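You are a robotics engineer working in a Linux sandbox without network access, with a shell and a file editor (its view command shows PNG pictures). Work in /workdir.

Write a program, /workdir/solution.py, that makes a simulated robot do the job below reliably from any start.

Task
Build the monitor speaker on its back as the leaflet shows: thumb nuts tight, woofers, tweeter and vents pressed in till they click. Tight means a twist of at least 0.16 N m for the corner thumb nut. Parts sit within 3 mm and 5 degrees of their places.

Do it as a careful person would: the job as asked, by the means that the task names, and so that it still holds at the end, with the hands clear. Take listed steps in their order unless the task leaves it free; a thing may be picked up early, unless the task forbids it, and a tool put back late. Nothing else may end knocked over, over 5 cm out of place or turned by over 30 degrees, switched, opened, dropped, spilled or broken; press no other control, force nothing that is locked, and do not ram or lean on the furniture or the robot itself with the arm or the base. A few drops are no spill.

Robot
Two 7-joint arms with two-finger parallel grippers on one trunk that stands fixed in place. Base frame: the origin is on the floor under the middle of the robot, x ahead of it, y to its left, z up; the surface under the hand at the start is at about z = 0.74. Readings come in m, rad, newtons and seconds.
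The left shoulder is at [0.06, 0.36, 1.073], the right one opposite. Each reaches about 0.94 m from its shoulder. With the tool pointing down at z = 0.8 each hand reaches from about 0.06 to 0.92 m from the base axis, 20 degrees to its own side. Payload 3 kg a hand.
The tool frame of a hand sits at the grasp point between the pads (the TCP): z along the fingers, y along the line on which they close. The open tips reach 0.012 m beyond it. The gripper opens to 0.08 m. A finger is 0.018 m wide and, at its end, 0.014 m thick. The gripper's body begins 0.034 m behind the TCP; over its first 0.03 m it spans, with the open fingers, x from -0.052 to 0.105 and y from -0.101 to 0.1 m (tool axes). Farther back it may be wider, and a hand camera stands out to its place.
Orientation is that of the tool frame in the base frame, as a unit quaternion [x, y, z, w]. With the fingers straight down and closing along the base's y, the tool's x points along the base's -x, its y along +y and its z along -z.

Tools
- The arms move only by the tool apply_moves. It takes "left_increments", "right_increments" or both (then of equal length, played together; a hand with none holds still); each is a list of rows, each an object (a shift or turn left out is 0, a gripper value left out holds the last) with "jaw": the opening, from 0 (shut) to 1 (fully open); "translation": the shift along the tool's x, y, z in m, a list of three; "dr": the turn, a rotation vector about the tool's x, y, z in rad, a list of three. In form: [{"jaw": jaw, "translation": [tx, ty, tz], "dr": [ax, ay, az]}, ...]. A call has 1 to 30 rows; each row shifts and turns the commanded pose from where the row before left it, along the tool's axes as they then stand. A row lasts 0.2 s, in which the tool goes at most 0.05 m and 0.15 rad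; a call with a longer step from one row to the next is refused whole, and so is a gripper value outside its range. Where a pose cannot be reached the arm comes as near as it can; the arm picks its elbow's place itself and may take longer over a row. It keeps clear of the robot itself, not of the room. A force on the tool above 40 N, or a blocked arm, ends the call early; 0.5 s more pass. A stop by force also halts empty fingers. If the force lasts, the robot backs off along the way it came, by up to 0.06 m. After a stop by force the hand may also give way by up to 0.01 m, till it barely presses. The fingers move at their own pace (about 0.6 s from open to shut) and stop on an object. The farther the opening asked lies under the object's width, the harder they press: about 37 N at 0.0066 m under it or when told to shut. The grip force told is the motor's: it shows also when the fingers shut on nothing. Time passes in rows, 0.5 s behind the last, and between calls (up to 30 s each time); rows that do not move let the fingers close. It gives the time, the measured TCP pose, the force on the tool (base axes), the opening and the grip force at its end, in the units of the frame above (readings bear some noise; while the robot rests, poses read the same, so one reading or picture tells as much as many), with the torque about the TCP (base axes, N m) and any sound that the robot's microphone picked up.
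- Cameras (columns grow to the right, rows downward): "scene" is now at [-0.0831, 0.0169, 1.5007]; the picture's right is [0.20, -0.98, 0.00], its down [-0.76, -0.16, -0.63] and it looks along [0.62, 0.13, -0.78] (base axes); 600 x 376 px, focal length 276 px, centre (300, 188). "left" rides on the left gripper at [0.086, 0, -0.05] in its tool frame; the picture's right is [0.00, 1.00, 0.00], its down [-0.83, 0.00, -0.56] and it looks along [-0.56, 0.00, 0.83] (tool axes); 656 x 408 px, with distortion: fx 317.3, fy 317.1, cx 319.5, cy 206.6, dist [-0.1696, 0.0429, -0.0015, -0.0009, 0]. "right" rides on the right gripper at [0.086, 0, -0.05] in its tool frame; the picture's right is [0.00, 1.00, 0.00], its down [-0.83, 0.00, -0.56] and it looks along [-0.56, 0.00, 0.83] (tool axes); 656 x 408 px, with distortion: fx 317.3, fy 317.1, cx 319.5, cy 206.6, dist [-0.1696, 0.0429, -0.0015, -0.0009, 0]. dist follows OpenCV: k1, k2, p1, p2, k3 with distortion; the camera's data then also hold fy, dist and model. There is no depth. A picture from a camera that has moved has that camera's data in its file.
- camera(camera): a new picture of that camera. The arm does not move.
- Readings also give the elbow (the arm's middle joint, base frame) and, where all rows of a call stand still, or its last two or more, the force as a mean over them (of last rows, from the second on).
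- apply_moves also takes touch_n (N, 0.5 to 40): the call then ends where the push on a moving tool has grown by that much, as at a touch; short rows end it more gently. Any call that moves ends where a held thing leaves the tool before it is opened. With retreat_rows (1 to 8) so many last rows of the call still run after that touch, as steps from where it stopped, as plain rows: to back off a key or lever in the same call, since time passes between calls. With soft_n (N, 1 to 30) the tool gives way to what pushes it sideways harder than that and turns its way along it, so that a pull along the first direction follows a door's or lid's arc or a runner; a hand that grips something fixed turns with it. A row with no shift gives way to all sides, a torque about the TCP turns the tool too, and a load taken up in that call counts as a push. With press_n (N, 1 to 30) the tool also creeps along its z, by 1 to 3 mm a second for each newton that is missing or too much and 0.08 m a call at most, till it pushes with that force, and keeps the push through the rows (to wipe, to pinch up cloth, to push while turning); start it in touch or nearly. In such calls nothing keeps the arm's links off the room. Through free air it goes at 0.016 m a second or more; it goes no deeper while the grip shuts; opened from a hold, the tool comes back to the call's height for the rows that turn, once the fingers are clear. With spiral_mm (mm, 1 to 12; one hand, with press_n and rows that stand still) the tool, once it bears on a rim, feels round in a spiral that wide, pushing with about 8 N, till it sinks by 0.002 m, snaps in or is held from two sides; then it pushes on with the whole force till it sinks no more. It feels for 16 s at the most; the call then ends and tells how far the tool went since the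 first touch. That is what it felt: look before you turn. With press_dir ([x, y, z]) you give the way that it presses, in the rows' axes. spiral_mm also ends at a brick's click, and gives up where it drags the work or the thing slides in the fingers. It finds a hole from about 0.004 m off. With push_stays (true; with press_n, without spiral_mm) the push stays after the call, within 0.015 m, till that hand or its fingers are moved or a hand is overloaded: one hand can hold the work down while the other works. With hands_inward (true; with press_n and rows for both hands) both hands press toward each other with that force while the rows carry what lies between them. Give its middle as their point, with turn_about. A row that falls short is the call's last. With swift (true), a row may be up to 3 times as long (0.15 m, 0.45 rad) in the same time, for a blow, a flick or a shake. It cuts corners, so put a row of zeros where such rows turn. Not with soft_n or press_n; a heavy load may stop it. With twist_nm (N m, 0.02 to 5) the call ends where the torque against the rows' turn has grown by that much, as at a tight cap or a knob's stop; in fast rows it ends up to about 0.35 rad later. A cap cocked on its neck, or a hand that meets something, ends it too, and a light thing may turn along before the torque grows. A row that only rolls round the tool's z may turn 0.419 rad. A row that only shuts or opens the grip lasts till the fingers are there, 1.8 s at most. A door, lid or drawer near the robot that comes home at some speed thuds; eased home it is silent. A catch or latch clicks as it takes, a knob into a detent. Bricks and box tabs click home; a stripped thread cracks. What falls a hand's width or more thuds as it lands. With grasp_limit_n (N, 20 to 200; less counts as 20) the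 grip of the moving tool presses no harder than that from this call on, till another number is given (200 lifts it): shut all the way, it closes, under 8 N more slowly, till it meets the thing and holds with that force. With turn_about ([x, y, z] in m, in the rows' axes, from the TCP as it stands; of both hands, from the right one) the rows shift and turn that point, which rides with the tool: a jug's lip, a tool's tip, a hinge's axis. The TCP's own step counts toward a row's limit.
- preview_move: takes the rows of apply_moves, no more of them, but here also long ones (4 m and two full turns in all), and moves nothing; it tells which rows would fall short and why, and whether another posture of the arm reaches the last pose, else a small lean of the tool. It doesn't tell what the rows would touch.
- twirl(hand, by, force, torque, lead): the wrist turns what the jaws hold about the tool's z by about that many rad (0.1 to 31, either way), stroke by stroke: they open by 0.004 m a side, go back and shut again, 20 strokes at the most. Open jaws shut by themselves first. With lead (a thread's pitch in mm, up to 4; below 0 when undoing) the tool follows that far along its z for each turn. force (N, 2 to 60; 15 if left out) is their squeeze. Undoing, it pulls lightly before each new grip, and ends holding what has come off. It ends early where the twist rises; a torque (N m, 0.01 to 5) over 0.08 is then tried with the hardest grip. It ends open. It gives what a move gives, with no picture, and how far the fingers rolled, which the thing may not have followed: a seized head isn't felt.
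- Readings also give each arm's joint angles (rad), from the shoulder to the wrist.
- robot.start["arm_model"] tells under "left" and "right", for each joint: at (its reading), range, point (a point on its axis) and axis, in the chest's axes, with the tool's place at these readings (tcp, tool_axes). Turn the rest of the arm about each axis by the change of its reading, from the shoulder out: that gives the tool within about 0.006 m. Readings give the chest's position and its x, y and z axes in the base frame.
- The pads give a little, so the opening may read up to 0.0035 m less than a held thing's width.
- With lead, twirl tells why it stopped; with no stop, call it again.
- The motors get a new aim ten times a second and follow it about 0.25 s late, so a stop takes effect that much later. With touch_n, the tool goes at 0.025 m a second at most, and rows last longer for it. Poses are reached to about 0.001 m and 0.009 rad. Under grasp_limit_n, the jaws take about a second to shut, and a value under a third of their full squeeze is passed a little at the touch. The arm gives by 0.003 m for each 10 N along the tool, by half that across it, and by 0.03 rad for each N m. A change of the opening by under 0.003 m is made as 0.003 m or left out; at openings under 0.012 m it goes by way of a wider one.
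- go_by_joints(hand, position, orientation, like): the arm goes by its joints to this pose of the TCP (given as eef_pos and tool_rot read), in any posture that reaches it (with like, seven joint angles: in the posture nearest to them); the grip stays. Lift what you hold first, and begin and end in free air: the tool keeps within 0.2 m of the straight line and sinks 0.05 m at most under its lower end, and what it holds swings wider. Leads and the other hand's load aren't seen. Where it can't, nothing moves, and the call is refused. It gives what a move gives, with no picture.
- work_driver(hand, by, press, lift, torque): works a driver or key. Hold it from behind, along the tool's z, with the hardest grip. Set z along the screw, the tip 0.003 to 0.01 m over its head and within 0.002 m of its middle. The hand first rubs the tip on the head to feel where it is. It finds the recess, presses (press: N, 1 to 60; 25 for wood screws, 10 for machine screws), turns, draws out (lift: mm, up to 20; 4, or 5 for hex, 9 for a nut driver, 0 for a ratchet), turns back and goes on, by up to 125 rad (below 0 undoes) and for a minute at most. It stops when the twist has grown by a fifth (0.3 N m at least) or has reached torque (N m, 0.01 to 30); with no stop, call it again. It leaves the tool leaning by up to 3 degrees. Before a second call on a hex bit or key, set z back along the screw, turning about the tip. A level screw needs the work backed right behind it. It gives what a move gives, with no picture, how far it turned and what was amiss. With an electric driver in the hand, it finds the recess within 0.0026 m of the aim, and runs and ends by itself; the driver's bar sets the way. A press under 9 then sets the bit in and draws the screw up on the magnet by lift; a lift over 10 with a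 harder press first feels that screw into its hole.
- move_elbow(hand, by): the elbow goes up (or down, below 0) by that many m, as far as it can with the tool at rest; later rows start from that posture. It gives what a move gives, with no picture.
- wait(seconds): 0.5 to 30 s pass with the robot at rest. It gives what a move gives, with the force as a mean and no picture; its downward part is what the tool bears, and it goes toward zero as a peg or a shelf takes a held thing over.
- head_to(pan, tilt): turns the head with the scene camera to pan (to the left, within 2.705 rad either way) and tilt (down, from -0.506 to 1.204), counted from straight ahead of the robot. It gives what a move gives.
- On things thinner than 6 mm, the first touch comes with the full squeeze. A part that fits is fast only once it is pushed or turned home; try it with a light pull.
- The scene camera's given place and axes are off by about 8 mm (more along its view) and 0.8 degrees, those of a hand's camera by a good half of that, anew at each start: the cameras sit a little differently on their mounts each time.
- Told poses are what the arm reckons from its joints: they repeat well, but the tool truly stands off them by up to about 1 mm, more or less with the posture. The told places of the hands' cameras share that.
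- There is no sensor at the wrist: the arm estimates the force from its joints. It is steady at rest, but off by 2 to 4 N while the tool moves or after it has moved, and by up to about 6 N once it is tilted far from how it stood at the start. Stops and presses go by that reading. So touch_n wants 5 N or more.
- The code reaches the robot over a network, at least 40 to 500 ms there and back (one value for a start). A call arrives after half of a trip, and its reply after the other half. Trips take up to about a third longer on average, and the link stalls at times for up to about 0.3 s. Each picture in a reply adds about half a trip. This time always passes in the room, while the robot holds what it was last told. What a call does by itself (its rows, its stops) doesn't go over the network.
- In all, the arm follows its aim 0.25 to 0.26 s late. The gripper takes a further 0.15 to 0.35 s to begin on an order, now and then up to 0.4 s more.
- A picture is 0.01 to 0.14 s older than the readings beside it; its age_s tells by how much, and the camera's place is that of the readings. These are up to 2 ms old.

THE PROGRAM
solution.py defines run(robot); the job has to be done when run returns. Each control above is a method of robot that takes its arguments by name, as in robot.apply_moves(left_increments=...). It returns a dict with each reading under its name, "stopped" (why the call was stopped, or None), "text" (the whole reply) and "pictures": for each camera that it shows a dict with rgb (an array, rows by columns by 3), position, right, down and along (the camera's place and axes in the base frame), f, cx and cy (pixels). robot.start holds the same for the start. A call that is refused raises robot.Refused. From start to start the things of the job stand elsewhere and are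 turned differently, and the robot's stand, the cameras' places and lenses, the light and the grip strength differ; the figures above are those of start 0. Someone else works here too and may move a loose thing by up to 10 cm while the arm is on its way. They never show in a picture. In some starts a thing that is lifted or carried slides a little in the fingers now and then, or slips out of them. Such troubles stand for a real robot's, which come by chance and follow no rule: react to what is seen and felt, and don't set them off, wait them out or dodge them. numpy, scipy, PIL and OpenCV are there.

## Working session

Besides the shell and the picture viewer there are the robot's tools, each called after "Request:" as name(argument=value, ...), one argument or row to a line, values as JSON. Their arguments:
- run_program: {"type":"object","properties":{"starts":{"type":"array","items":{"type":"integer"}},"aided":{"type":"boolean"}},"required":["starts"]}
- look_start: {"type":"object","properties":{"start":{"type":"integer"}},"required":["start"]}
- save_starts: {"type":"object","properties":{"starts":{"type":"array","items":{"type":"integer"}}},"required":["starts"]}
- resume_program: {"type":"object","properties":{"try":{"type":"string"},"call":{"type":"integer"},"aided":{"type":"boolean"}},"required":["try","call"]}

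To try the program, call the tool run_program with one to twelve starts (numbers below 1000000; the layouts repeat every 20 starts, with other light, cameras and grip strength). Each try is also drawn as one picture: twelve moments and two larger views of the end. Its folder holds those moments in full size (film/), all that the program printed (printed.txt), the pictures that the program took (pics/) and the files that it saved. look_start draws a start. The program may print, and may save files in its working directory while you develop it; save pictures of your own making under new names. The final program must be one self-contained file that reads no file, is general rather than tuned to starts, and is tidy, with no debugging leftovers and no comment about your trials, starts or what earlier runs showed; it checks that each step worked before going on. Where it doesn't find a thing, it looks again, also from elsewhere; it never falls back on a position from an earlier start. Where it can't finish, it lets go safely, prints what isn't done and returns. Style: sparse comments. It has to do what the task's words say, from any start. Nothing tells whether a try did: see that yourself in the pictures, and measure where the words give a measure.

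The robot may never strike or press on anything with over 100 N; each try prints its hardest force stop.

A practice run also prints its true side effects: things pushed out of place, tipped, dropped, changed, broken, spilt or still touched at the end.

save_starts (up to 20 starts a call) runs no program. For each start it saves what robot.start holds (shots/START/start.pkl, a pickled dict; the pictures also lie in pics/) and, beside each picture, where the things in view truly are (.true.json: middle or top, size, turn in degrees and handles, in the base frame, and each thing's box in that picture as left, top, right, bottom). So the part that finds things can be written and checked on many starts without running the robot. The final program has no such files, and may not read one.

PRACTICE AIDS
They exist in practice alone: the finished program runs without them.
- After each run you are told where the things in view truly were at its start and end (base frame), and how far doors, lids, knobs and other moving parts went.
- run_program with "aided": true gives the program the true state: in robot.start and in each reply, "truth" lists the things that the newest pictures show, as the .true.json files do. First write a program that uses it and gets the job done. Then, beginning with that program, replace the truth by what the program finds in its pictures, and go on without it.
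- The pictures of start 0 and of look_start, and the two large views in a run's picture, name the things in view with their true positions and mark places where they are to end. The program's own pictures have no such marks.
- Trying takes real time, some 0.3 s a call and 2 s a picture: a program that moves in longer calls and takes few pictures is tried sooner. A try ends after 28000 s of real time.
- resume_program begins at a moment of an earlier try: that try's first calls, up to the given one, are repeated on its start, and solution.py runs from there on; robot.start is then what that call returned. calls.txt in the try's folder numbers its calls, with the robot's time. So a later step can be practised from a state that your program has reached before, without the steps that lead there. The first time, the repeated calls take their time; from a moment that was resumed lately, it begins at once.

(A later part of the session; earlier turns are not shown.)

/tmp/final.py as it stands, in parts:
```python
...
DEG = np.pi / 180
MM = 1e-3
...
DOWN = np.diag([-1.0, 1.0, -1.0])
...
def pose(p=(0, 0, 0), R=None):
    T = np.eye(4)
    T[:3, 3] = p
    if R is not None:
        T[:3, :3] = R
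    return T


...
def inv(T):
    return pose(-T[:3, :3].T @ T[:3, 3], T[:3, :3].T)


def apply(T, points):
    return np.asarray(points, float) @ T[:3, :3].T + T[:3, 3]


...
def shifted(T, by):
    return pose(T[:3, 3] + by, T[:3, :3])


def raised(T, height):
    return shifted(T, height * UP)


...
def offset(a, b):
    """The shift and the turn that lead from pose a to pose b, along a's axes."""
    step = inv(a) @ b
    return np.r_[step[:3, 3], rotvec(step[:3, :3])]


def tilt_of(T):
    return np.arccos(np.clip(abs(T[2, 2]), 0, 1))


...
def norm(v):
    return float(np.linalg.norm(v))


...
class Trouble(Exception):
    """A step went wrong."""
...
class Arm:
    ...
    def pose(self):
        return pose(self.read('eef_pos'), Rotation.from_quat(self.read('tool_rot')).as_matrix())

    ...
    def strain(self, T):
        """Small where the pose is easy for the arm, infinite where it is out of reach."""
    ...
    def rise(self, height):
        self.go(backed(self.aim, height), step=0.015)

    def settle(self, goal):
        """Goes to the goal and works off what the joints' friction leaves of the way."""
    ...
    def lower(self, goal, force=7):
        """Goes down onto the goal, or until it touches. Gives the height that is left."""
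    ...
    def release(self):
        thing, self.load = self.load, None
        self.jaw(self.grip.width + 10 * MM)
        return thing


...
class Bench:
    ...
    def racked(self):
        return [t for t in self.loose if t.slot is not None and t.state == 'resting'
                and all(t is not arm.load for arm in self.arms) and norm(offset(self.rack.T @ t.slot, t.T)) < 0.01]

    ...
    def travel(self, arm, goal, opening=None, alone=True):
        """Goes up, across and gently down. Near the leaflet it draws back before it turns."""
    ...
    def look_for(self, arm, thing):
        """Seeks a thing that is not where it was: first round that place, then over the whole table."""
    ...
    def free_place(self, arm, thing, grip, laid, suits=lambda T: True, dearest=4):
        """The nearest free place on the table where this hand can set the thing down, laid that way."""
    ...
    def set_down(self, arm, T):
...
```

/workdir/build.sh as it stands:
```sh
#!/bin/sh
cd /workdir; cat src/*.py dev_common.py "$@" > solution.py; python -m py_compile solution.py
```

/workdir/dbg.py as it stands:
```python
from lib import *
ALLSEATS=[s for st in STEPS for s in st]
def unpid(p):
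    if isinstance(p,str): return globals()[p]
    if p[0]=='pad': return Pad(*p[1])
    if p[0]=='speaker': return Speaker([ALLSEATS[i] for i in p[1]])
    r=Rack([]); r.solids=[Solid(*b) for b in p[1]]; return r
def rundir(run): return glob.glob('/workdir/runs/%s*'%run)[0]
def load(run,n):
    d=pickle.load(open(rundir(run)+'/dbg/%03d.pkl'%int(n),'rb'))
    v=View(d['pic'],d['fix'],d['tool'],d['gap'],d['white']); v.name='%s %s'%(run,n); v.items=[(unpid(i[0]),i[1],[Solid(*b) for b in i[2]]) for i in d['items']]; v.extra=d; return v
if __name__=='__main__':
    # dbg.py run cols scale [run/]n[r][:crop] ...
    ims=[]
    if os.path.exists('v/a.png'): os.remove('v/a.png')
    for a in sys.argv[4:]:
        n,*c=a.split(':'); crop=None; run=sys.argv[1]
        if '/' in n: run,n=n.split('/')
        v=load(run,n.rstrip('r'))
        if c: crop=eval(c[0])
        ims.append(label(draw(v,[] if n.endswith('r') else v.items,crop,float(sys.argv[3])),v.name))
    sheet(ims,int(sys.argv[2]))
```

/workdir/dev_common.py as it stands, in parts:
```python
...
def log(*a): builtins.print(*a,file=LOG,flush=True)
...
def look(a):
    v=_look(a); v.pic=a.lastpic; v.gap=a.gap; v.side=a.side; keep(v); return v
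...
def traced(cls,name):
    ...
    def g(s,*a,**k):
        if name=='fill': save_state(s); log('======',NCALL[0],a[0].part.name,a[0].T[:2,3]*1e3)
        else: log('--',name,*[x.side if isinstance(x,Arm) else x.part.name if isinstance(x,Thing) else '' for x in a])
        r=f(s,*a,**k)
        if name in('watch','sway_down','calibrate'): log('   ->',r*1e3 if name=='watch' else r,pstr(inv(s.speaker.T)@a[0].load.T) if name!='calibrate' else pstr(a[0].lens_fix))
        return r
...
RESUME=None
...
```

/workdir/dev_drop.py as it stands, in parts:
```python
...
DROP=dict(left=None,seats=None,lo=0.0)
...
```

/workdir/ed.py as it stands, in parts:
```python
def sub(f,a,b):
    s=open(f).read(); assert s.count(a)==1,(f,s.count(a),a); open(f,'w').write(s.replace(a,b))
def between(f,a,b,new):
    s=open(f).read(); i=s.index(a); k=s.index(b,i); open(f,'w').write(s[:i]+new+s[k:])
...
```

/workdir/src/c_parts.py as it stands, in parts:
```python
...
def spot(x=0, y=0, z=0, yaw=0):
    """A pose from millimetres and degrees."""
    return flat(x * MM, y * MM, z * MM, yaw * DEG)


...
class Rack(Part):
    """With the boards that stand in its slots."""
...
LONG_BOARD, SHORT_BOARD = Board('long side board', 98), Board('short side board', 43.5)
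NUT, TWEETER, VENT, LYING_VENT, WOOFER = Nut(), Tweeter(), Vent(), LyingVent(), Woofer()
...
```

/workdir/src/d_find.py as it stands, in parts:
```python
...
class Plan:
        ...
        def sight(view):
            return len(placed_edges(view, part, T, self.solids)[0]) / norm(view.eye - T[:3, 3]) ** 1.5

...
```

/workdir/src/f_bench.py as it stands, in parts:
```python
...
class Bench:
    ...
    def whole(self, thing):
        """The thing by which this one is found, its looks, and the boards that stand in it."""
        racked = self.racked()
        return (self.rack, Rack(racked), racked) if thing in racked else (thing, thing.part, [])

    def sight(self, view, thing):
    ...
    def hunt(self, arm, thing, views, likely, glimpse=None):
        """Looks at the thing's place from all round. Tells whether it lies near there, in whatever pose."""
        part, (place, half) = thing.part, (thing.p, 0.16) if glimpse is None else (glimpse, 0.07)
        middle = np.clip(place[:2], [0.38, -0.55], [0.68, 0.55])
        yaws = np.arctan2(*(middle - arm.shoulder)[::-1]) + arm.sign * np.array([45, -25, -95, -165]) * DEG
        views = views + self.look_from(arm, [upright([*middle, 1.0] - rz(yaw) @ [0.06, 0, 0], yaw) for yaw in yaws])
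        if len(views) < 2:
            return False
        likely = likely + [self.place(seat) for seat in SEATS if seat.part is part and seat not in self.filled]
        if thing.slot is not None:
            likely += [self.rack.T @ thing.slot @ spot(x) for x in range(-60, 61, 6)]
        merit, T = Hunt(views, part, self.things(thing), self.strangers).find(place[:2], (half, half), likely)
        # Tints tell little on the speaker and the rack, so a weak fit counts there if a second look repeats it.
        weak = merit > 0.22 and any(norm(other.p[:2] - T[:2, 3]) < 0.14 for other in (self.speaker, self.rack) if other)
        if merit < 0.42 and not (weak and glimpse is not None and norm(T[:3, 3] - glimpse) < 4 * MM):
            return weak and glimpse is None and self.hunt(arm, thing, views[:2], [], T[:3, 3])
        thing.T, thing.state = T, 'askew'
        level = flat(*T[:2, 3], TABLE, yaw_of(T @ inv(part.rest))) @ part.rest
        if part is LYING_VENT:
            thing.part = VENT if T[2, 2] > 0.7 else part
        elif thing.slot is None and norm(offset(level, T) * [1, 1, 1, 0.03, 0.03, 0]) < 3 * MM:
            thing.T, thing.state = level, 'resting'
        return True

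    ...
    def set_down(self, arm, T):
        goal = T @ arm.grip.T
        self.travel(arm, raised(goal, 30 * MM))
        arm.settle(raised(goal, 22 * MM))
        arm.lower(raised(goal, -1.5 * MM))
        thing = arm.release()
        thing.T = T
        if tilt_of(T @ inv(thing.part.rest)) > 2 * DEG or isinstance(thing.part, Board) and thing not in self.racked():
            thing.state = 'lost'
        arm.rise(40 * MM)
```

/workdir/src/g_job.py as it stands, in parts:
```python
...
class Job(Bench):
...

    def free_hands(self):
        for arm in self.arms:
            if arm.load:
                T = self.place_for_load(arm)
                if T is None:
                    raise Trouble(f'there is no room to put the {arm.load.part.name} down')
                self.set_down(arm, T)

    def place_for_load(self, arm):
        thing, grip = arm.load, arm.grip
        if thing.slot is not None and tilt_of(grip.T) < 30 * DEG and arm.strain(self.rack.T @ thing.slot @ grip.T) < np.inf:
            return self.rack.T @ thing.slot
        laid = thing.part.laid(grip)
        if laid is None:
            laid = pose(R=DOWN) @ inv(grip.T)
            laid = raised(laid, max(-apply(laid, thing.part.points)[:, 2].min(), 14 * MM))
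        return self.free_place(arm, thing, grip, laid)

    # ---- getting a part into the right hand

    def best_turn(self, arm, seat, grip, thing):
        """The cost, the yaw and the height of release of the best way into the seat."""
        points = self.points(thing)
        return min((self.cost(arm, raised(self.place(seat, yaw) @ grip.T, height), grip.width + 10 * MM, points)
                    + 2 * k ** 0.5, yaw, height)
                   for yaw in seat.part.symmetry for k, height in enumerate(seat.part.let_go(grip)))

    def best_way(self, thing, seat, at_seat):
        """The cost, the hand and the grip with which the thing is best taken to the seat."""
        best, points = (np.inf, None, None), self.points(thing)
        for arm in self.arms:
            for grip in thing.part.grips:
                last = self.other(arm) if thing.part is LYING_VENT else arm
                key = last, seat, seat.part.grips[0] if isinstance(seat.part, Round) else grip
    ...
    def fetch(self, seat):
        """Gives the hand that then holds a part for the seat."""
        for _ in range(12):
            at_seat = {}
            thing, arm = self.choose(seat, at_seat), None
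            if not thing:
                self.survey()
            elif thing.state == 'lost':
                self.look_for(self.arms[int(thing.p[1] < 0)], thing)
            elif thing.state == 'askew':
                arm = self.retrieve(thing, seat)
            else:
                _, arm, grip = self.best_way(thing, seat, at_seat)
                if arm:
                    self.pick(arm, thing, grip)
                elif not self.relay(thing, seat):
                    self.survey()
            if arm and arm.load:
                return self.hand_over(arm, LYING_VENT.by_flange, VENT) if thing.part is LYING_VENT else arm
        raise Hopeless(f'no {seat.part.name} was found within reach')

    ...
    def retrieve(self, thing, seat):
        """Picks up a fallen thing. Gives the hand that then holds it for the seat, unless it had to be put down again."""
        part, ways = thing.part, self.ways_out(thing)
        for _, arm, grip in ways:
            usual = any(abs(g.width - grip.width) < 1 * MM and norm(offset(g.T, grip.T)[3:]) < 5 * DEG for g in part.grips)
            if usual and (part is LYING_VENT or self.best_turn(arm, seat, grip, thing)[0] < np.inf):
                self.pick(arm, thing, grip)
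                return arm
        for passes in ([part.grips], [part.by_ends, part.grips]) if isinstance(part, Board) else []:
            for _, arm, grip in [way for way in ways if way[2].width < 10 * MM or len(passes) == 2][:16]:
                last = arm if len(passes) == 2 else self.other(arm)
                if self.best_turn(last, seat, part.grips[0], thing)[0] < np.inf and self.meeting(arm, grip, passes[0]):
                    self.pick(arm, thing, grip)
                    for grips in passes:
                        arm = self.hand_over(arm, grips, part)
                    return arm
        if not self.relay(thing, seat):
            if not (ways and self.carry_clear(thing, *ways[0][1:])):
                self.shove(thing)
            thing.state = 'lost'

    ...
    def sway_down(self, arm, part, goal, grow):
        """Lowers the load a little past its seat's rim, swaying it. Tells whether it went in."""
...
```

View /workdir/runs/047_start172/film.png

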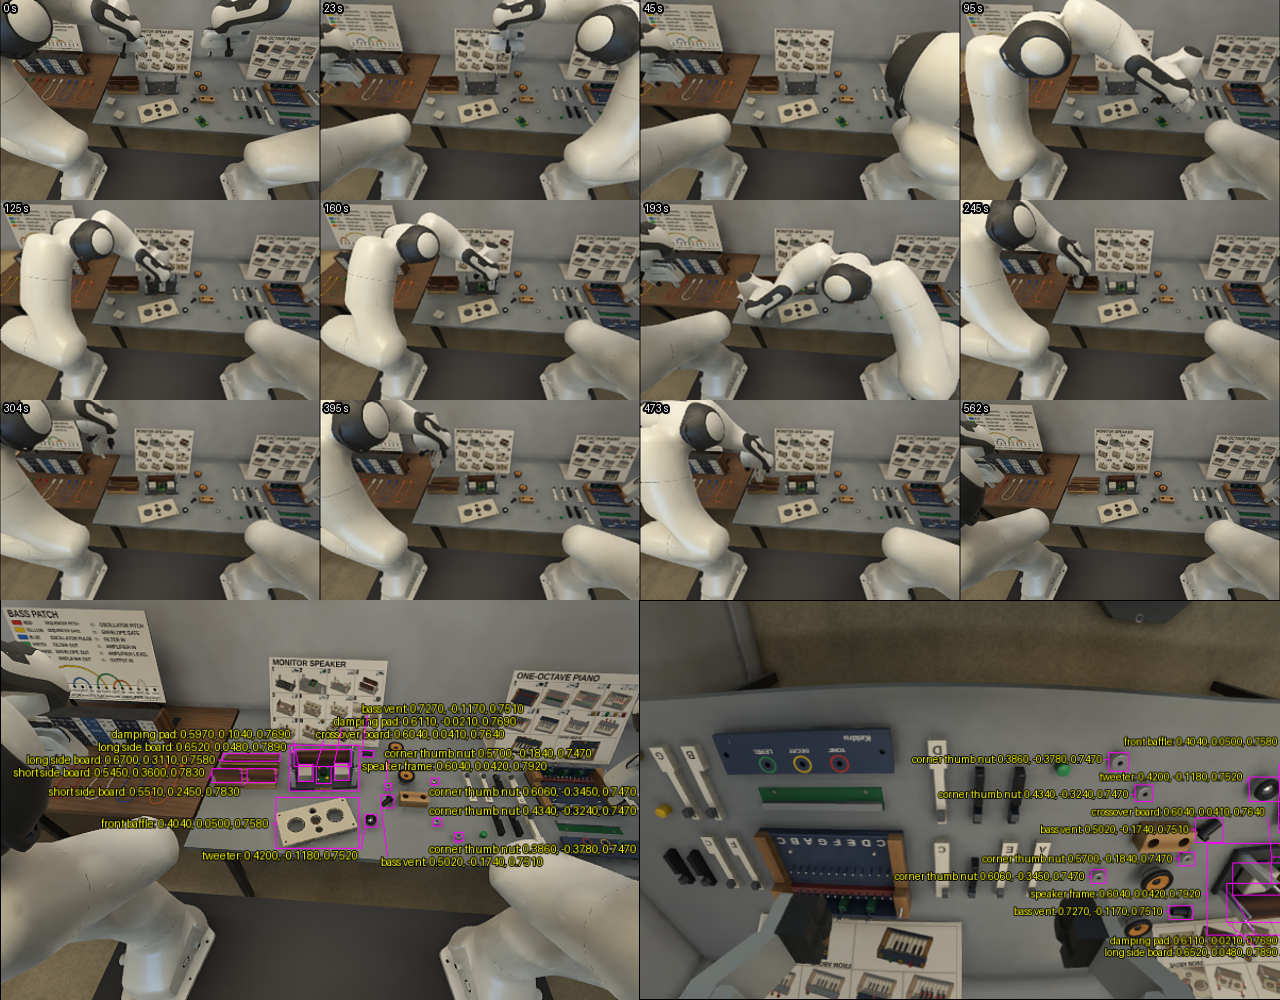

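```bash
cd /workdir; sed -n 206,283p src/c_parts.py; grep -n "^class\|^def" src/d_find.py; sed -n '/^class Hunt/,$p' src/d_find.py; cat t_h5.py
```

```text
class Board(Part):
    grips, hover = from_above(6, 24, 65, (0, 180)), 115
    rim, sway, in_hand = 70, (0.4, 1.2, 0.3), (8, 0.2, 8, 0.1, 8, 0.1)
    tint, flips, slants = 'walnut', either_way_up(70), (0, 15, 30)

    def __init__(self, name, half):
        self.name, self.radius = name, half * MM
        self.solids = [box(-half, half, -3, 3, 0, 70)]
        flat_down = pose([0, 0, 35 * MM], rot([90 * DEG, 0, 0]))
        self.by_ends = [grip for end in (-90, 90) for x in (0, -18, 18) for grip in from_above(
            6, 40, half - 5, (0, 180), x, pose([0, 0, 35 * MM], rot([0, end * DEG, 0])), abs(x) / 18)]
        self.spare = self.by_ends + [grip for x in (0, -0.35, 0.35, -0.7, 0.7) for grip in
                                     from_above(6, 14, 65, (0, 180), x * half, cost=2 + 2 * abs(x))
                                     + from_above(70, 80, 0, (0, 180), x * half, flat_down, abs(x))]
        self.skin = grid(np.linspace(1 - half, half - 1, 6), (-2, 2), (1, 35, 69))

    def let_go(self, grip):
        return np.arange(0, 40, 6) * MM

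    def edges(self, eye):
        return box_edges(self.solids[0], eye, ANY, ANY, 3, 1)


class Rack(Part):
    """With the boards that stand in its slots."""
    name, radius, level, turns, least = 'board rack', 0.12, 26, range(0, 180, 5), 0.5
    ends, tint = (0, 180), 'walnut'
    slots = [spot(0, 45, 8), spot(0, 0, 8), spot(-58, -45, 8), spot(58, -45, 8)]
    body = [box(-105, 105, -59.5, 59.5, 0, 26)]

    def __init__(self, boards=()):
        self.boards = boards
        self.solids = ([box(-105, 105, -59.5, 59.5, 0, 8)]
                       + [box(-105, 105, y + 3.8 * s, y + 11.4 * s, 8, 25.5) for y in (-45, 0, 45) for s in (-1, 1)]
                       + [board.part.solids[0].moved(board.slot) for board in boards])

    def pieces(self):
        return [(solid, self.tint) for solid in self.solids]

    def signs(self, x, y):
        out = beyond(x, y, 105, 60)
        return [(out < -20, 'wood', True), (between(out, -12, 0), 'wood', True),
                (between(out, 4, 30), 'wood', False)]

    def edges(self, eye):
        return np.vstack([box_edges(solid, eye, ANY, ANY, 8) for solid in self.solids])

    def oriented(self, views, T, solids):
        def support(T):
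            return sum(fit([view], BoardEnds(self.boards), fit([view], self, T, solids=solids).T, [0.001] * 6, solids).count
                       for view in views)

        return max(T, T @ spot(yaw=180), key=support) if self.boards else T


class BoardEnds(Rack):
    """The upright edges of the boards, which alone tell one end of the rack from the other."""

    def edges(self, eye):
        edges = np.vstack([box_edges(solid, eye, ANY, ANY, 2, 1) for solid in self.solids[-len(self.boards):]])
        return edges[np.abs(edges[:, 5]) > 0.9]


class Leaflet(Part):
    """It leans back from its front edge."""
    name, radius, level, turns = 'leaflet', 0.22, 0, range(-16, 17)
    solids = [box(-4, 2, -218, 218, 0, 310).moved(pose(R=rot([0, 26 * DEG, 0]))), box(0, 250, -250, 250, 0, 2)]

    def signs(self, x, y):
        return [(beyond(x, y, 2, 208) < 0, 'step', True), (beyond(x - 50, y, 35, 200) < 0, 'print', True),
                (beyond(x, np.abs(y) - 230, 2, 16) < 0, 'step', False)]


class Baffle(Part):
    """Its origin is in its face. It is held by the web between two of its holes."""
    name, radius, level, turns, rest = 'front baffle', 0.13, 23, range(0, 180, 5), spot(z=23)
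    solids = [box(-115, 115, -60, 60, -9, 0)]
5:def ramp(value, zero, one):
9:def tints_of(colours):
33:def paint(mask, view, solid, value):
41:def among(strangers, T, part):
46:class Thing:
75:class Plan:
158:class Hunt:
class Hunt:
    """Seeks a fallen part in any pose, by where its tint shows although nothing known has it there."""
    ALIKE = {'wool': ('cream', 'walnut'), 'cream': ('wool',), 'steel': ('black', 'hole'), 'black': ('hole',)}

    def __init__(self, views, part, things, strangers):
        self.views, self.part, self.strangers = views, part, strangers
        self.solids = [solid for thing in things for solid in thing.solids]
        self.pieces = sorted(((solid.moved(thing.T), tint) for thing in things for solid, tint in thing.part.pieces()),
                             key=lambda piece: piece[0].T[2, 3] + piece[0].half[2])
        self.support = KDTree(np.vstack([apply(thing.T, thing.part.points) for thing in things] + [strangers]))
        self.maps = [self.maps_of(view) for view in views]
        self.middle = part.skin.mean(0)
        self.hull = part.points[ConvexHull(part.points, qhull_options='QJ').vertices]

    def maps_of(self, view):
        """For each pixel, how badly it suits a point on the part, and a point just beside it."""
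        tints, own = tints_of(view.image(1)), self.part.tint
        off_table = (np.abs(view.ground() - Plan.MIDDLE) > Plan.HALF).any(-1)
        old = np.uint8(off_table | (tints['bare'] > 0.5) & (own == 'steel'))
        for uv in np.vstack([view.project(self.strangers - depth * UP) for depth in (0, 25 * MM)]):
            cv2.circle(old, np.round(uv).astype(int).tolist(), 6, 1, -1)
        for solid, tint in self.pieces:
            paint(old, view, solid, int(tint in (None, own, *self.ALIKE.get(own, ()))))
        for solid in view.blockers:
            paint(old, view, solid, 2)
        tinted = tints[own] > 0.4
        fresh = np.uint8(tinted & (old == 0))
        far, deep = (cv2.distanceTransform(mask, cv2.DIST_L2, 5) for mask in (1 - fresh, fresh))
        on = (far / (far + 1.5) + far / (far + 20)) / 2
        on[tinted & (old == 1) | (old == 2)] = on[[0, -1]] = on[:, [0, -1]] = 0.3
        return on, deep / (deep + 3)

    def miss(self, p, turns):
        """How badly the poses, given by the part's middle and its turn, suit the pictures."""
        R, ways = turns.as_matrix(), ring(1, 0, ANY, n=8)[:, 6:8]
        skin = p[:, None] + (self.part.skin - self.middle) @ R.transpose(0, 2, 1)
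        miss = 20 * np.maximum(TABLE - p[:, 2] - (R[:, 2] @ (self.hull - self.middle).T).min(1), 0)
        for view, (on, beside) in zip(self.views, self.maps):
            uv = view.project(skin)
            rim = np.take_along_axis(uv, (uv @ ways.T).argmax(1)[..., None], 1) + 3 * ways
            miss += (sample(on, uv).mean(1) + 0.4 * sample(beside, rim).mean(1)) / len(self.views)
        return miss

    def guesses(self, middle, half, climbers=120, tries=12):
        """Poses improved from random ones by ever smaller random steps, the best first."""
        n = int(np.prod(half) * 6e5)
        p = np.random.uniform([*np.subtract(middle, half), TABLE], [*np.add(middle, half), TABLE + 0.13], (2 * n, 3))
        level = Rotation.from_rotvec(np.outer(np.random.rand(n), 360 * DEG * UP))
        turns = Rotation.concatenate([Rotation.random(n), level * Rotation.from_matrix(self.part.rest[:3, :3])])
        best = self.miss(p, turns).argsort()[:climbers]
        for size in np.geomspace(1, 0.03, 36):
            steps = size * np.random.randn(climbers, tries, 6) * (np.arange(tries) > 0)[:, None]
            steps, best = steps.reshape(-1, 6), best.repeat(tries)
            p, turns = p[best] + 0.012 * steps[:, :3], Rotation.from_rotvec(0.35 * steps[:, 3:]) * turns[best]
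            miss = self.miss(p, turns)
            best = miss.reshape(climbers, tries).argmin(1) + tries * np.arange(climbers)
        return [pose(p[i], turns[i].as_matrix()) @ pose(-self.middle) for i in best[miss[best].argsort()]]

    def merit(self, found):
        """High where edges and tint bear the fit out, and the part lies on something but in nothing."""
        points = apply(found.T, [self.middle, *self.part.points])
        afloat = min(points[:, 2].min() - TABLE - self.part.feet, self.support.query(points)[0].min())
        inside = points[:, 2] < TABLE - 3 * MM
        for solid, tint in self.pieces:
            depth = -solid.distance(points)
            inside = inside & (depth < 0) if tint == 'hole' else inside | (depth > 3 * MM)
        if inside[0] or self.part.radius < 0.04 and among(self.strangers, pose(points[0]), self.part):
            return 0
        miss = self.miss(apply(found.T, [self.middle]), Rotation.from_matrix(found.T[None, :3, :3]))[0]
        sound = min(ramp(afloat, 12 * MM, 5 * MM), ramp(inside.mean(), 0.06, 0.01))
        return found.share * found.count / (found.count + 40) * (1 - miss) * (1 + sound) / 2

    def refine(self, T):
        return fit(self.views, self.part, fit(self.views, self.part, T, [6] * 6, self.solids).T, [6] * 6, self.solids)

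    def find(self, middle, half, likely=()):
        """The merit and the pose of the best fit within half of the middle, or at one of the likely poses."""
        part, tried, fits = self.part, [], [self.refine(T) for T in likely]
        for T in self.guesses(middle, half):
            if len(tried) < 14 and all(tree.query(apply(T, self.hull))[0].max() > 5 * MM for tree in tried):
                tried.append(KDTree(apply(T, part.points)))
                fits.append(self.refine(T))
        best = max(fits, key=self.merit)
        best = max(best, self.refine(best.T @ pose(self.middle, DOWN) @ pose(-self.middle)), key=self.merit)
        return self.merit(best), max((best.T @ flip for flip in part.flips), key=lambda T: (T @ inv(part.rest))[2, 2])
from t_h3 import *
import time
from multiprocessing import Pool
def likely_of(f,d,h):
    if 'likely' in d: return d['likely']
    if isinstance(h.part,Board) and d['half'][0]<0.2:
        R=[T for p,T in d['things'] if p[0]=='rack'][0]; used=[T for p,T in d['things'] if isinstance(p,str) and 'BOARD' in p]
        return [R@s@spot(x) for s in Rack.slots[:2] if all(norm((R@s)[:3,3]-u[:3,3])>0.01 for u in used) for x in range(-60,61,6)]
    return []
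def one(a):
    f,seed=a
    d,h=hunt_of(f); t=time.time(); np.random.seed(seed); m,T=h.find(d['middle'],d['half'],likely_of(f,d,h)); e=err(d,h.part,T)
    return '%s/%s %s v%d %.2f e%.0f,%.0f%s %.0fs'%(f.split('/')[1].replace('_start','_'),f.split('/')[-1][:-4],h.part.name.split()[0 if h.part.name[0] in 'ls' else -1][:5],len(h.views),m,*e,' BAD' if e[0]>4 or e[1]>7 else '',time.time()-t)
if __name__=='__main__':
    fs=[f for p in sys.argv[1:] for f in (['runs/%s/hunts/%s.pkl'%tuple(p.split('/'))] if '/' in p else sorted(glob.glob('runs/%s*/hunts/*.pkl'%p),key=lambda f:(f.split('/')[1],int(f.split('/')[-1][:-4]))))]
    with Pool(2) as P: R=P.map(one,[(f,s) for f in fs for s in range(int(os.environ.get('N',1)))])
    for i in range(0,len(R),4): print(' | '.join(R[i:i+4]))
```

```bash
cd /workdir; python dbg.py 047_start172 2 1 47 42r 41r 48
```

```text
(no output)
```

View /workdir/v/a.png

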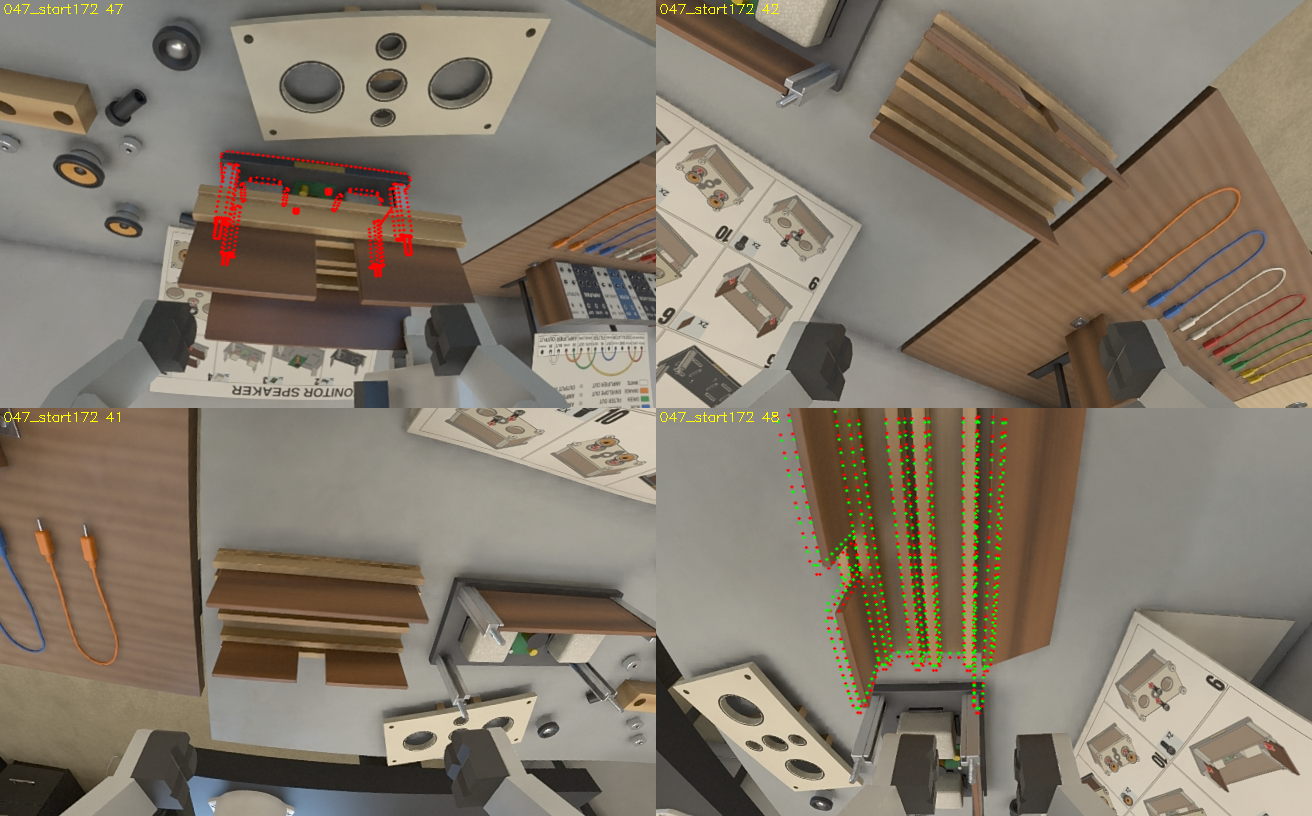

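```bash
cd /workdir; sed -n 46,73p src/d_find.py; cat > e1.py <<'E'
from ed import *
sub(C,"""    def oriented(self, views, T, solids):
        def support(T):""","""    @classmethod
    def slot_at(cls, T):
        \"\"\"The place in a slot of a board that stands at about T in the rack, if there is one.\"\"\"
        slot = min((shifted(slot, [T[0, 3] - slot[0, 3], 0, 0]) for slot in cls.slots), key=lambda slot: abs((slot - T)[1, 3]))
        _, aside, above = T[:3, 3] - slot[:3, 3]
        if abs(aside) < 15 * MM and abs(above) < 8 * MM and tilt_of(T) < 10 * DEG and abs(T[1, 0]) < 0.1:
            return slot

    def oriented(self, views, T, solids):
        def support(T):""")
sub(C,"""    ends, tint = (0, 180), 'walnut'
""","""    ends, tint, rim = (0, 180), 'walnut', 17.5
""")
sub(F,"""        if part is LYING_VENT:
            thing.part = VENT if T[2, 2] > 0.7 else part
""","""        slot = Rack.slot_at(inv(self.rack.T) @ T) if isinstance(part, Board) else None
        if slot is not None:
            thing.T, thing.slot, thing.state = self.rack.T @ slot, slot, 'resting'
        elif part is LYING_VENT:
            thing.part = VENT if T[2, 2] > 0.7 else part
""")
sub(F,"""        if thing.state == 'askew':
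            thing.state = 'lost'
        elif not self.sight(arm.look(), thing):
            self.look_for(arm, thing)
            return False
""","""        if thing.state != 'askew' and not self.sight(arm.look(), thing):
            self.look_for(arm, thing)
            return False
        if thing.state == 'askew' or isinstance(thing.part, Board):
            thing.state = 'lost'
""")
sub(G,"""            usual = any(abs(g.width - grip.width) < 1 * MM and norm(offset(g.T, grip.T)[3:]) < 5 * DEG for g in part.grips)
""","""            offsets = [offset(g.T, grip.T) for g in part.grips if abs(g.width - grip.width) < 1 * MM]
            usual = any(abs(off[0]) < 0.4 * part.radius + 5 * MM and norm(off[3:]) < 5 * DEG for off in offsets)
""")
between(G,"    def free_hands(self):","    # ---- getting a part",'''    def free_hands(self):
        for arm in self.arms:
            if arm.load and not self.rack_up(arm):
                thing, grip = arm.load, arm.grip
                laid = thing.part.laid(grip)
                if laid is None:
                    laid = pose(R=DOWN) @ inv(grip.T)
                    laid = raised(laid, max(-apply(laid, thing.part.points)[:, 2].min(), 14 * MM))
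                T = self.free_place(arm, thing, grip, laid)
                if T is None:
                    raise Trouble(f'there is no room to put the {thing.part.name} down')
                self.set_down(arm, T)

    def rack_up(self, arm):
        """Stands a board back in the rack. Tells whether that could be done."""
        board = arm.load
        if board.slot is None or tilt_of(arm.grip.T) > 30 * DEG:
            return False
        for grow, yaw in product((1, 2.5), (0, 180)):
            held = board.slot @ spot(yaw=yaw) @ arm.grip.T
            if arm.strain(self.rack.T @ held) < np.inf:
                self.travel(arm, raised(self.rack.T @ held, 0.1))
                self.sight(arm.look(), self.rack)
                goal = self.rack.T @ held
                arm.settle(raised(goal, (Rack.rim + 6) * MM))
                if self.sway_down(arm, board.part, raised(goal, (Rack.rim - board.part.rim) * MM), grow):
                    arm.lower(goal)
                    arm.release().T = self.rack.T @ board.slot
                    arm.rise(40 * MM)
                    return True
        return False

''')
sub(F,"""        if tilt_of(T @ inv(thing.part.rest)) > 2 * DEG or isinstance(thing.part, Board) and thing not in self.racked():
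""","""        if tilt_of(T @ inv(thing.part.rest)) > 2 * DEG or isinstance(thing.part, Board):
""")
sub(F,"""        return (self.rack, Rack(racked), racked) if thing in racked else (thing, thing.part, [])
""","""        return (self.rack, Rack(racked), racked) if thing in (self.rack, *racked) else (thing, thing.part, [])
""")
E
python e1.py; cat ed.py; sed -n '/def free_hands/,/getting a part/p' src/g_job.py | tail -8
```

```text
class Thing:
    """A part and where it is: resting, askew after a fall, or lost near there. A board has its slot in the rack."""

    def __init__(self, part, T, slot=None, state='resting'):
        self.part, self.T, self.slot, self.state = part, T, slot, state
        self.origin = T[:2, 3]

    @property
    def p(self):
        return self.T[:3, 3]

    @property
    def body(self):
        return [solid.moved(self.T) for solid in self.part.body]

    @property
    def solids(self):
        return [solid.moved(self.T) for solid in self.part.solids]

    @property
    def on_table(self):
        return (self.T @ inv(self.part.rest))[2, 3] < TABLE + 5 * MM

    def move(self, T, boards):
        self.T = T
        for board in boards:
            board.T = T @ board.slot

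def sub(f,a,b):
    s=open(f).read(); assert s.count(a)==1,(f,s.count(a),a); open(f,'w').write(s.replace(a,b))
def between(f,a,b,new):
    s=open(f).read(); i=s.index(a); k=s.index(b,i); open(f,'w').write(s[:i]+new+s[k:])
A,B,C,D,E,F,G=['/workdir/src/'+n+'.py' for n in 'a_geom b_vision c_parts d_find e_arm f_bench g_job'.split()]
                if self.sway_down(arm, board.part, raised(goal, (Rack.rim - board.part.rim) * MM), grow):
                    arm.lower(goal)
                    arm.release().T = self.rack.T @ board.slot
                    arm.rise(40 * MM)
                    return True
        return False

    # ---- getting a part into the right hand
```

```bash
cd /workdir; cat > dev_r.py <<'E'
DROP.update(seats=[],last=5); RESUME=('047_start172',144)
_b3=Job.begin
def _h(j):
    _b3(j)
    for a in j.arms: a.aim=a.pose
    for t in j.loose:
        if t.part is LONG_BOARD: t.state='lost'
Job.begin=_h
_w3=Job.slot_in
def _w(s,arm,seat,*a,n=set()):
    if seat not in n:
        n.add(seat); raise Trouble('test')
    return _w3(s,arm,seat,*a)
Job.slot_in=_w
traced(Job,'rack_up')
E
./build.sh dev_drop.py dev_r.py
```

```text
(no output)
```

Request:
resume_program(
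  try="047_start172",
  call=155,
)

```text
start 172: the program ran to its end; ended at 522 s after 122 calls; force stops 0; side effects: none; picture: runs/048_start172/film.png
truly, at the start (base frame, m): speaker frame middle [0.604, 0.042, 0.792], turned -84.0 degrees; crossover board middle [0.355, -0.215, 0.75], turned -57.0 degrees; damping pad middle [0.451, 0.359, 0.755], turned -15.0 degrees; damping pad middle [0.354, 0.28, 0.755], turned 158.0 degrees; long side board middle [0.588, 0.306, 0.783], turned -86.0 degrees; long side board middle [0.632, 0.309, 0.783], turned -86.0 degrees; short side board middle [0.538, 0.36, 0.783], turned -86.0 degrees; short side board middle [0.547, 0.244, 0.783], turned -86.0 degrees; front baffle middle [0.404, 0.05, 0.758], turned -69.0 degrees; corner thumb nut middle [0.386, -0.378, 0.747], turned -23.0 degrees; corner thumb nut middle [0.434, -0.324, 0.747], turned -34.0 degrees; corner thumb nut middle [0.606, -0.345, 0.747], turned 70.0 degrees; corner thumb nut middle [0.57, -0.184, 0.747], turned 85.0 degrees; tweeter middle [0.42, -0.118, 0.752], turned -177.0 degrees; bass vent middle [0.727, -0.117, 0.751], turned -88.0 degrees; bass vent middle [0.502, -0.174, 0.751], turned 135.0 degrees
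truly, at the end (base frame, m): speaker frame middle [0.604, 0.042, 0.792], turned -84.0 degrees; crossover board middle [0.604, 0.041, 0.764], turned -84.0 degrees; damping pad middle [0.611, -0.021, 0.769], turned -84.0 degrees; damping pad middle [0.597, 0.104, 0.769], turned 96.0 degrees; long side board middle [0.652, 0.048, 0.789], turned -83.0 degrees; long side board middle [0.555, 0.036, 0.789], turned -84.0 degrees; short side board middle [0.537, 0.359, 0.783], turned -85.0 degrees; short side board middle [0.616, -0.062, 0.789], turned 7.0 degrees; front baffle middle [0.404, 0.05, 0.758], turned -69.0 degrees; corner thumb nut middle [0.386, -0.378, 0.747], turned -23.0 degrees; corner thumb nut middle [0.434, -0.324, 0.747], turned -34.0 degrees; corner thumb nut middle [0.606, -0.345, 0.747], turned 70.0 degrees; corner thumb nut middle [0.57, -0.184, 0.747], turned 85.0 degrees; tweeter middle [0.42, -0.118, 0.752], turned -177.0 degrees; bass vent middle [0.727, -0.117, 0.751], turned -88.0 degrees; bass vent middle [0.502, -0.174, 0.751], turned 135.0 degrees
```

```bash
cd /workdir; cat > cl.sh <<'E'
#!/bin/sh
# compact log lines: run from to
sed -n "$2,$3p" runs/$1/log.txt | cut -c1-175 | sed 's/  */ /g; s/ m-*0\.[0-9]* J.*,-*[0-9]\.[0-9]//'
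E
chmod +x cl.sh; grep "hunt #" runs/048_start172/log.txt; for n in $(grep -n rack_up runs/048_start172/log.txt | cut -d: -f1); do ./cl.sh 048_start172 $n $((n+17)); done
```

```text
PRINT hunt #157 long side board 6 merit 0.31 [630. 308. 783.] tilt 3 None
PRINT hunt #165 long side board 6 merit 0.61 [630. 308. 782.] tilt 6 None
-- rack_up left
 #178 376s l x7 [631.9 306.6 930.1] -85.2 [ 1. 1. -0.] g5.4 34N 
 #179 378s l x1 touch=12 [632.1 307.2 912.6] -85.7 [-2. -0. -1.] g5.4 34N 
 loc 13 board rack [-0.11 0.17 0. ] [0. 0. 0.04] 0.85 n272
 #181 382s l x2 touch=12 [632.3 308. 835.9] -85.7 [-1. -0. -3.] g5.4 33N 
 #182 382s l x1 [632.4 306.8 835.8] -85.7 [-1. -1. -2.] g5.4 34N 
 #183 383s l x1 [632.3 306.9 835.8] -85.7 [-1. -1. -2.] g5.4 34N 
 #184 384s l x1 [631. 307.8 835.8] -85.2 [-0. -2. -1.] g5.4 34N 
-- sway_down left 
 #185 389s l x24 touch=7 [631.2 307.6 825.4] -85.3 [-1. 1. -1.] g5.4 35N 
 -> True [262.1 -59.7 22.2] [ 0.5 -0. 177.9]
 #186 390s l x3 touch=7 [631.3 307.3 812.5] -85.2 [-0. 2. 2.] g5.4 34N 
 #187 392s l x1 [631.3 307.4 811.1] -85.2 [-0. 3. 0.] g16.4 0N 
 #188 393s l x3 [631.3 307.9 851. ] -85.2 [-3. 2. 0.] g16.4 0N 
-- pick left long side board 
 #189 394s l x2 [630.8 308.2 928.5] -85.2 [-1. 2. -2.] g16.4 0N 
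 #190 395s l x1 touch=12 [631. 308.2 926.9] -85.2 [-1. 1. -2.] g24.4 0N 
 loc 14 board rack [-0.93 -0.38 0. ] [0. 0. 0.36] 0.74 n405
-- rack_up left
 #228 458s l x12 [536.6 358.7 929.9] -85.1 [-1. 1. -0.] g5.2 34N 
 #229 459s l x1 touch=12 [536.7 358.6 913.6] -84.9 [-1. 2. -0.] g5.2 34N 
 loc 22 board rack [ 0.03 -0.12 0. ] [ 0. 0. -0.02] 0.96 n437
 #231 463s l x2 touch=12 [537. 358.7 836.9] -84.9 [-0. 2. -0.] g5.2 34N 
-- sway_down left 
 #232 468s l x24 touch=7 [536.5 358.6 826.2] -85.1 [-2. 2. -2.] g5.2 34N 
 -> True [323.3 27.3 21.4] [ 0. 0.3 178.2]
 #233 470s l x3 touch=7 [536.9 358.8 817. ] -85.1 [-1. 2. -1.] g5.2 34N stopped in row 3: TOUCH
 #234 470s l x1 touch=7 [537.2 358.4 817. ] -85.1 [-1. 3. -1.] g5.2 34N stopped in row 1: TOUCH
 #235 472s l x1 [537.2 358.4 817. ] -85.1 [-1. 2. -1.] g16.2 0N 
 #236 473s l x3 [536.9 358.7 856.9] -84.9 [-2. 1. -2.] g16.2 0N 
-- pick left short side board 
 #237 474s l x2 [536.4 358.4 929.7] -85.1 [ 1. 0. -1.] g16.2 0N 
 #238 475s l x3 [545.8 242.4 929.5] -84.9 [0. 2. 0.] g24.2 0N 
 #239 476s l x1 touch=12 [546. 242.8 927.3] -85.1 [-0. 2. -1.] g24.2 0N 
 loc 23 board rack [-0.73 0.2 0. ] [0. 0. 0.12] 0.78 n303
 #241 480s l x3 touch=12 [545.7 243.2 832. ] -85.1 [-0. 2. -2.] g24.2 0N 
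```

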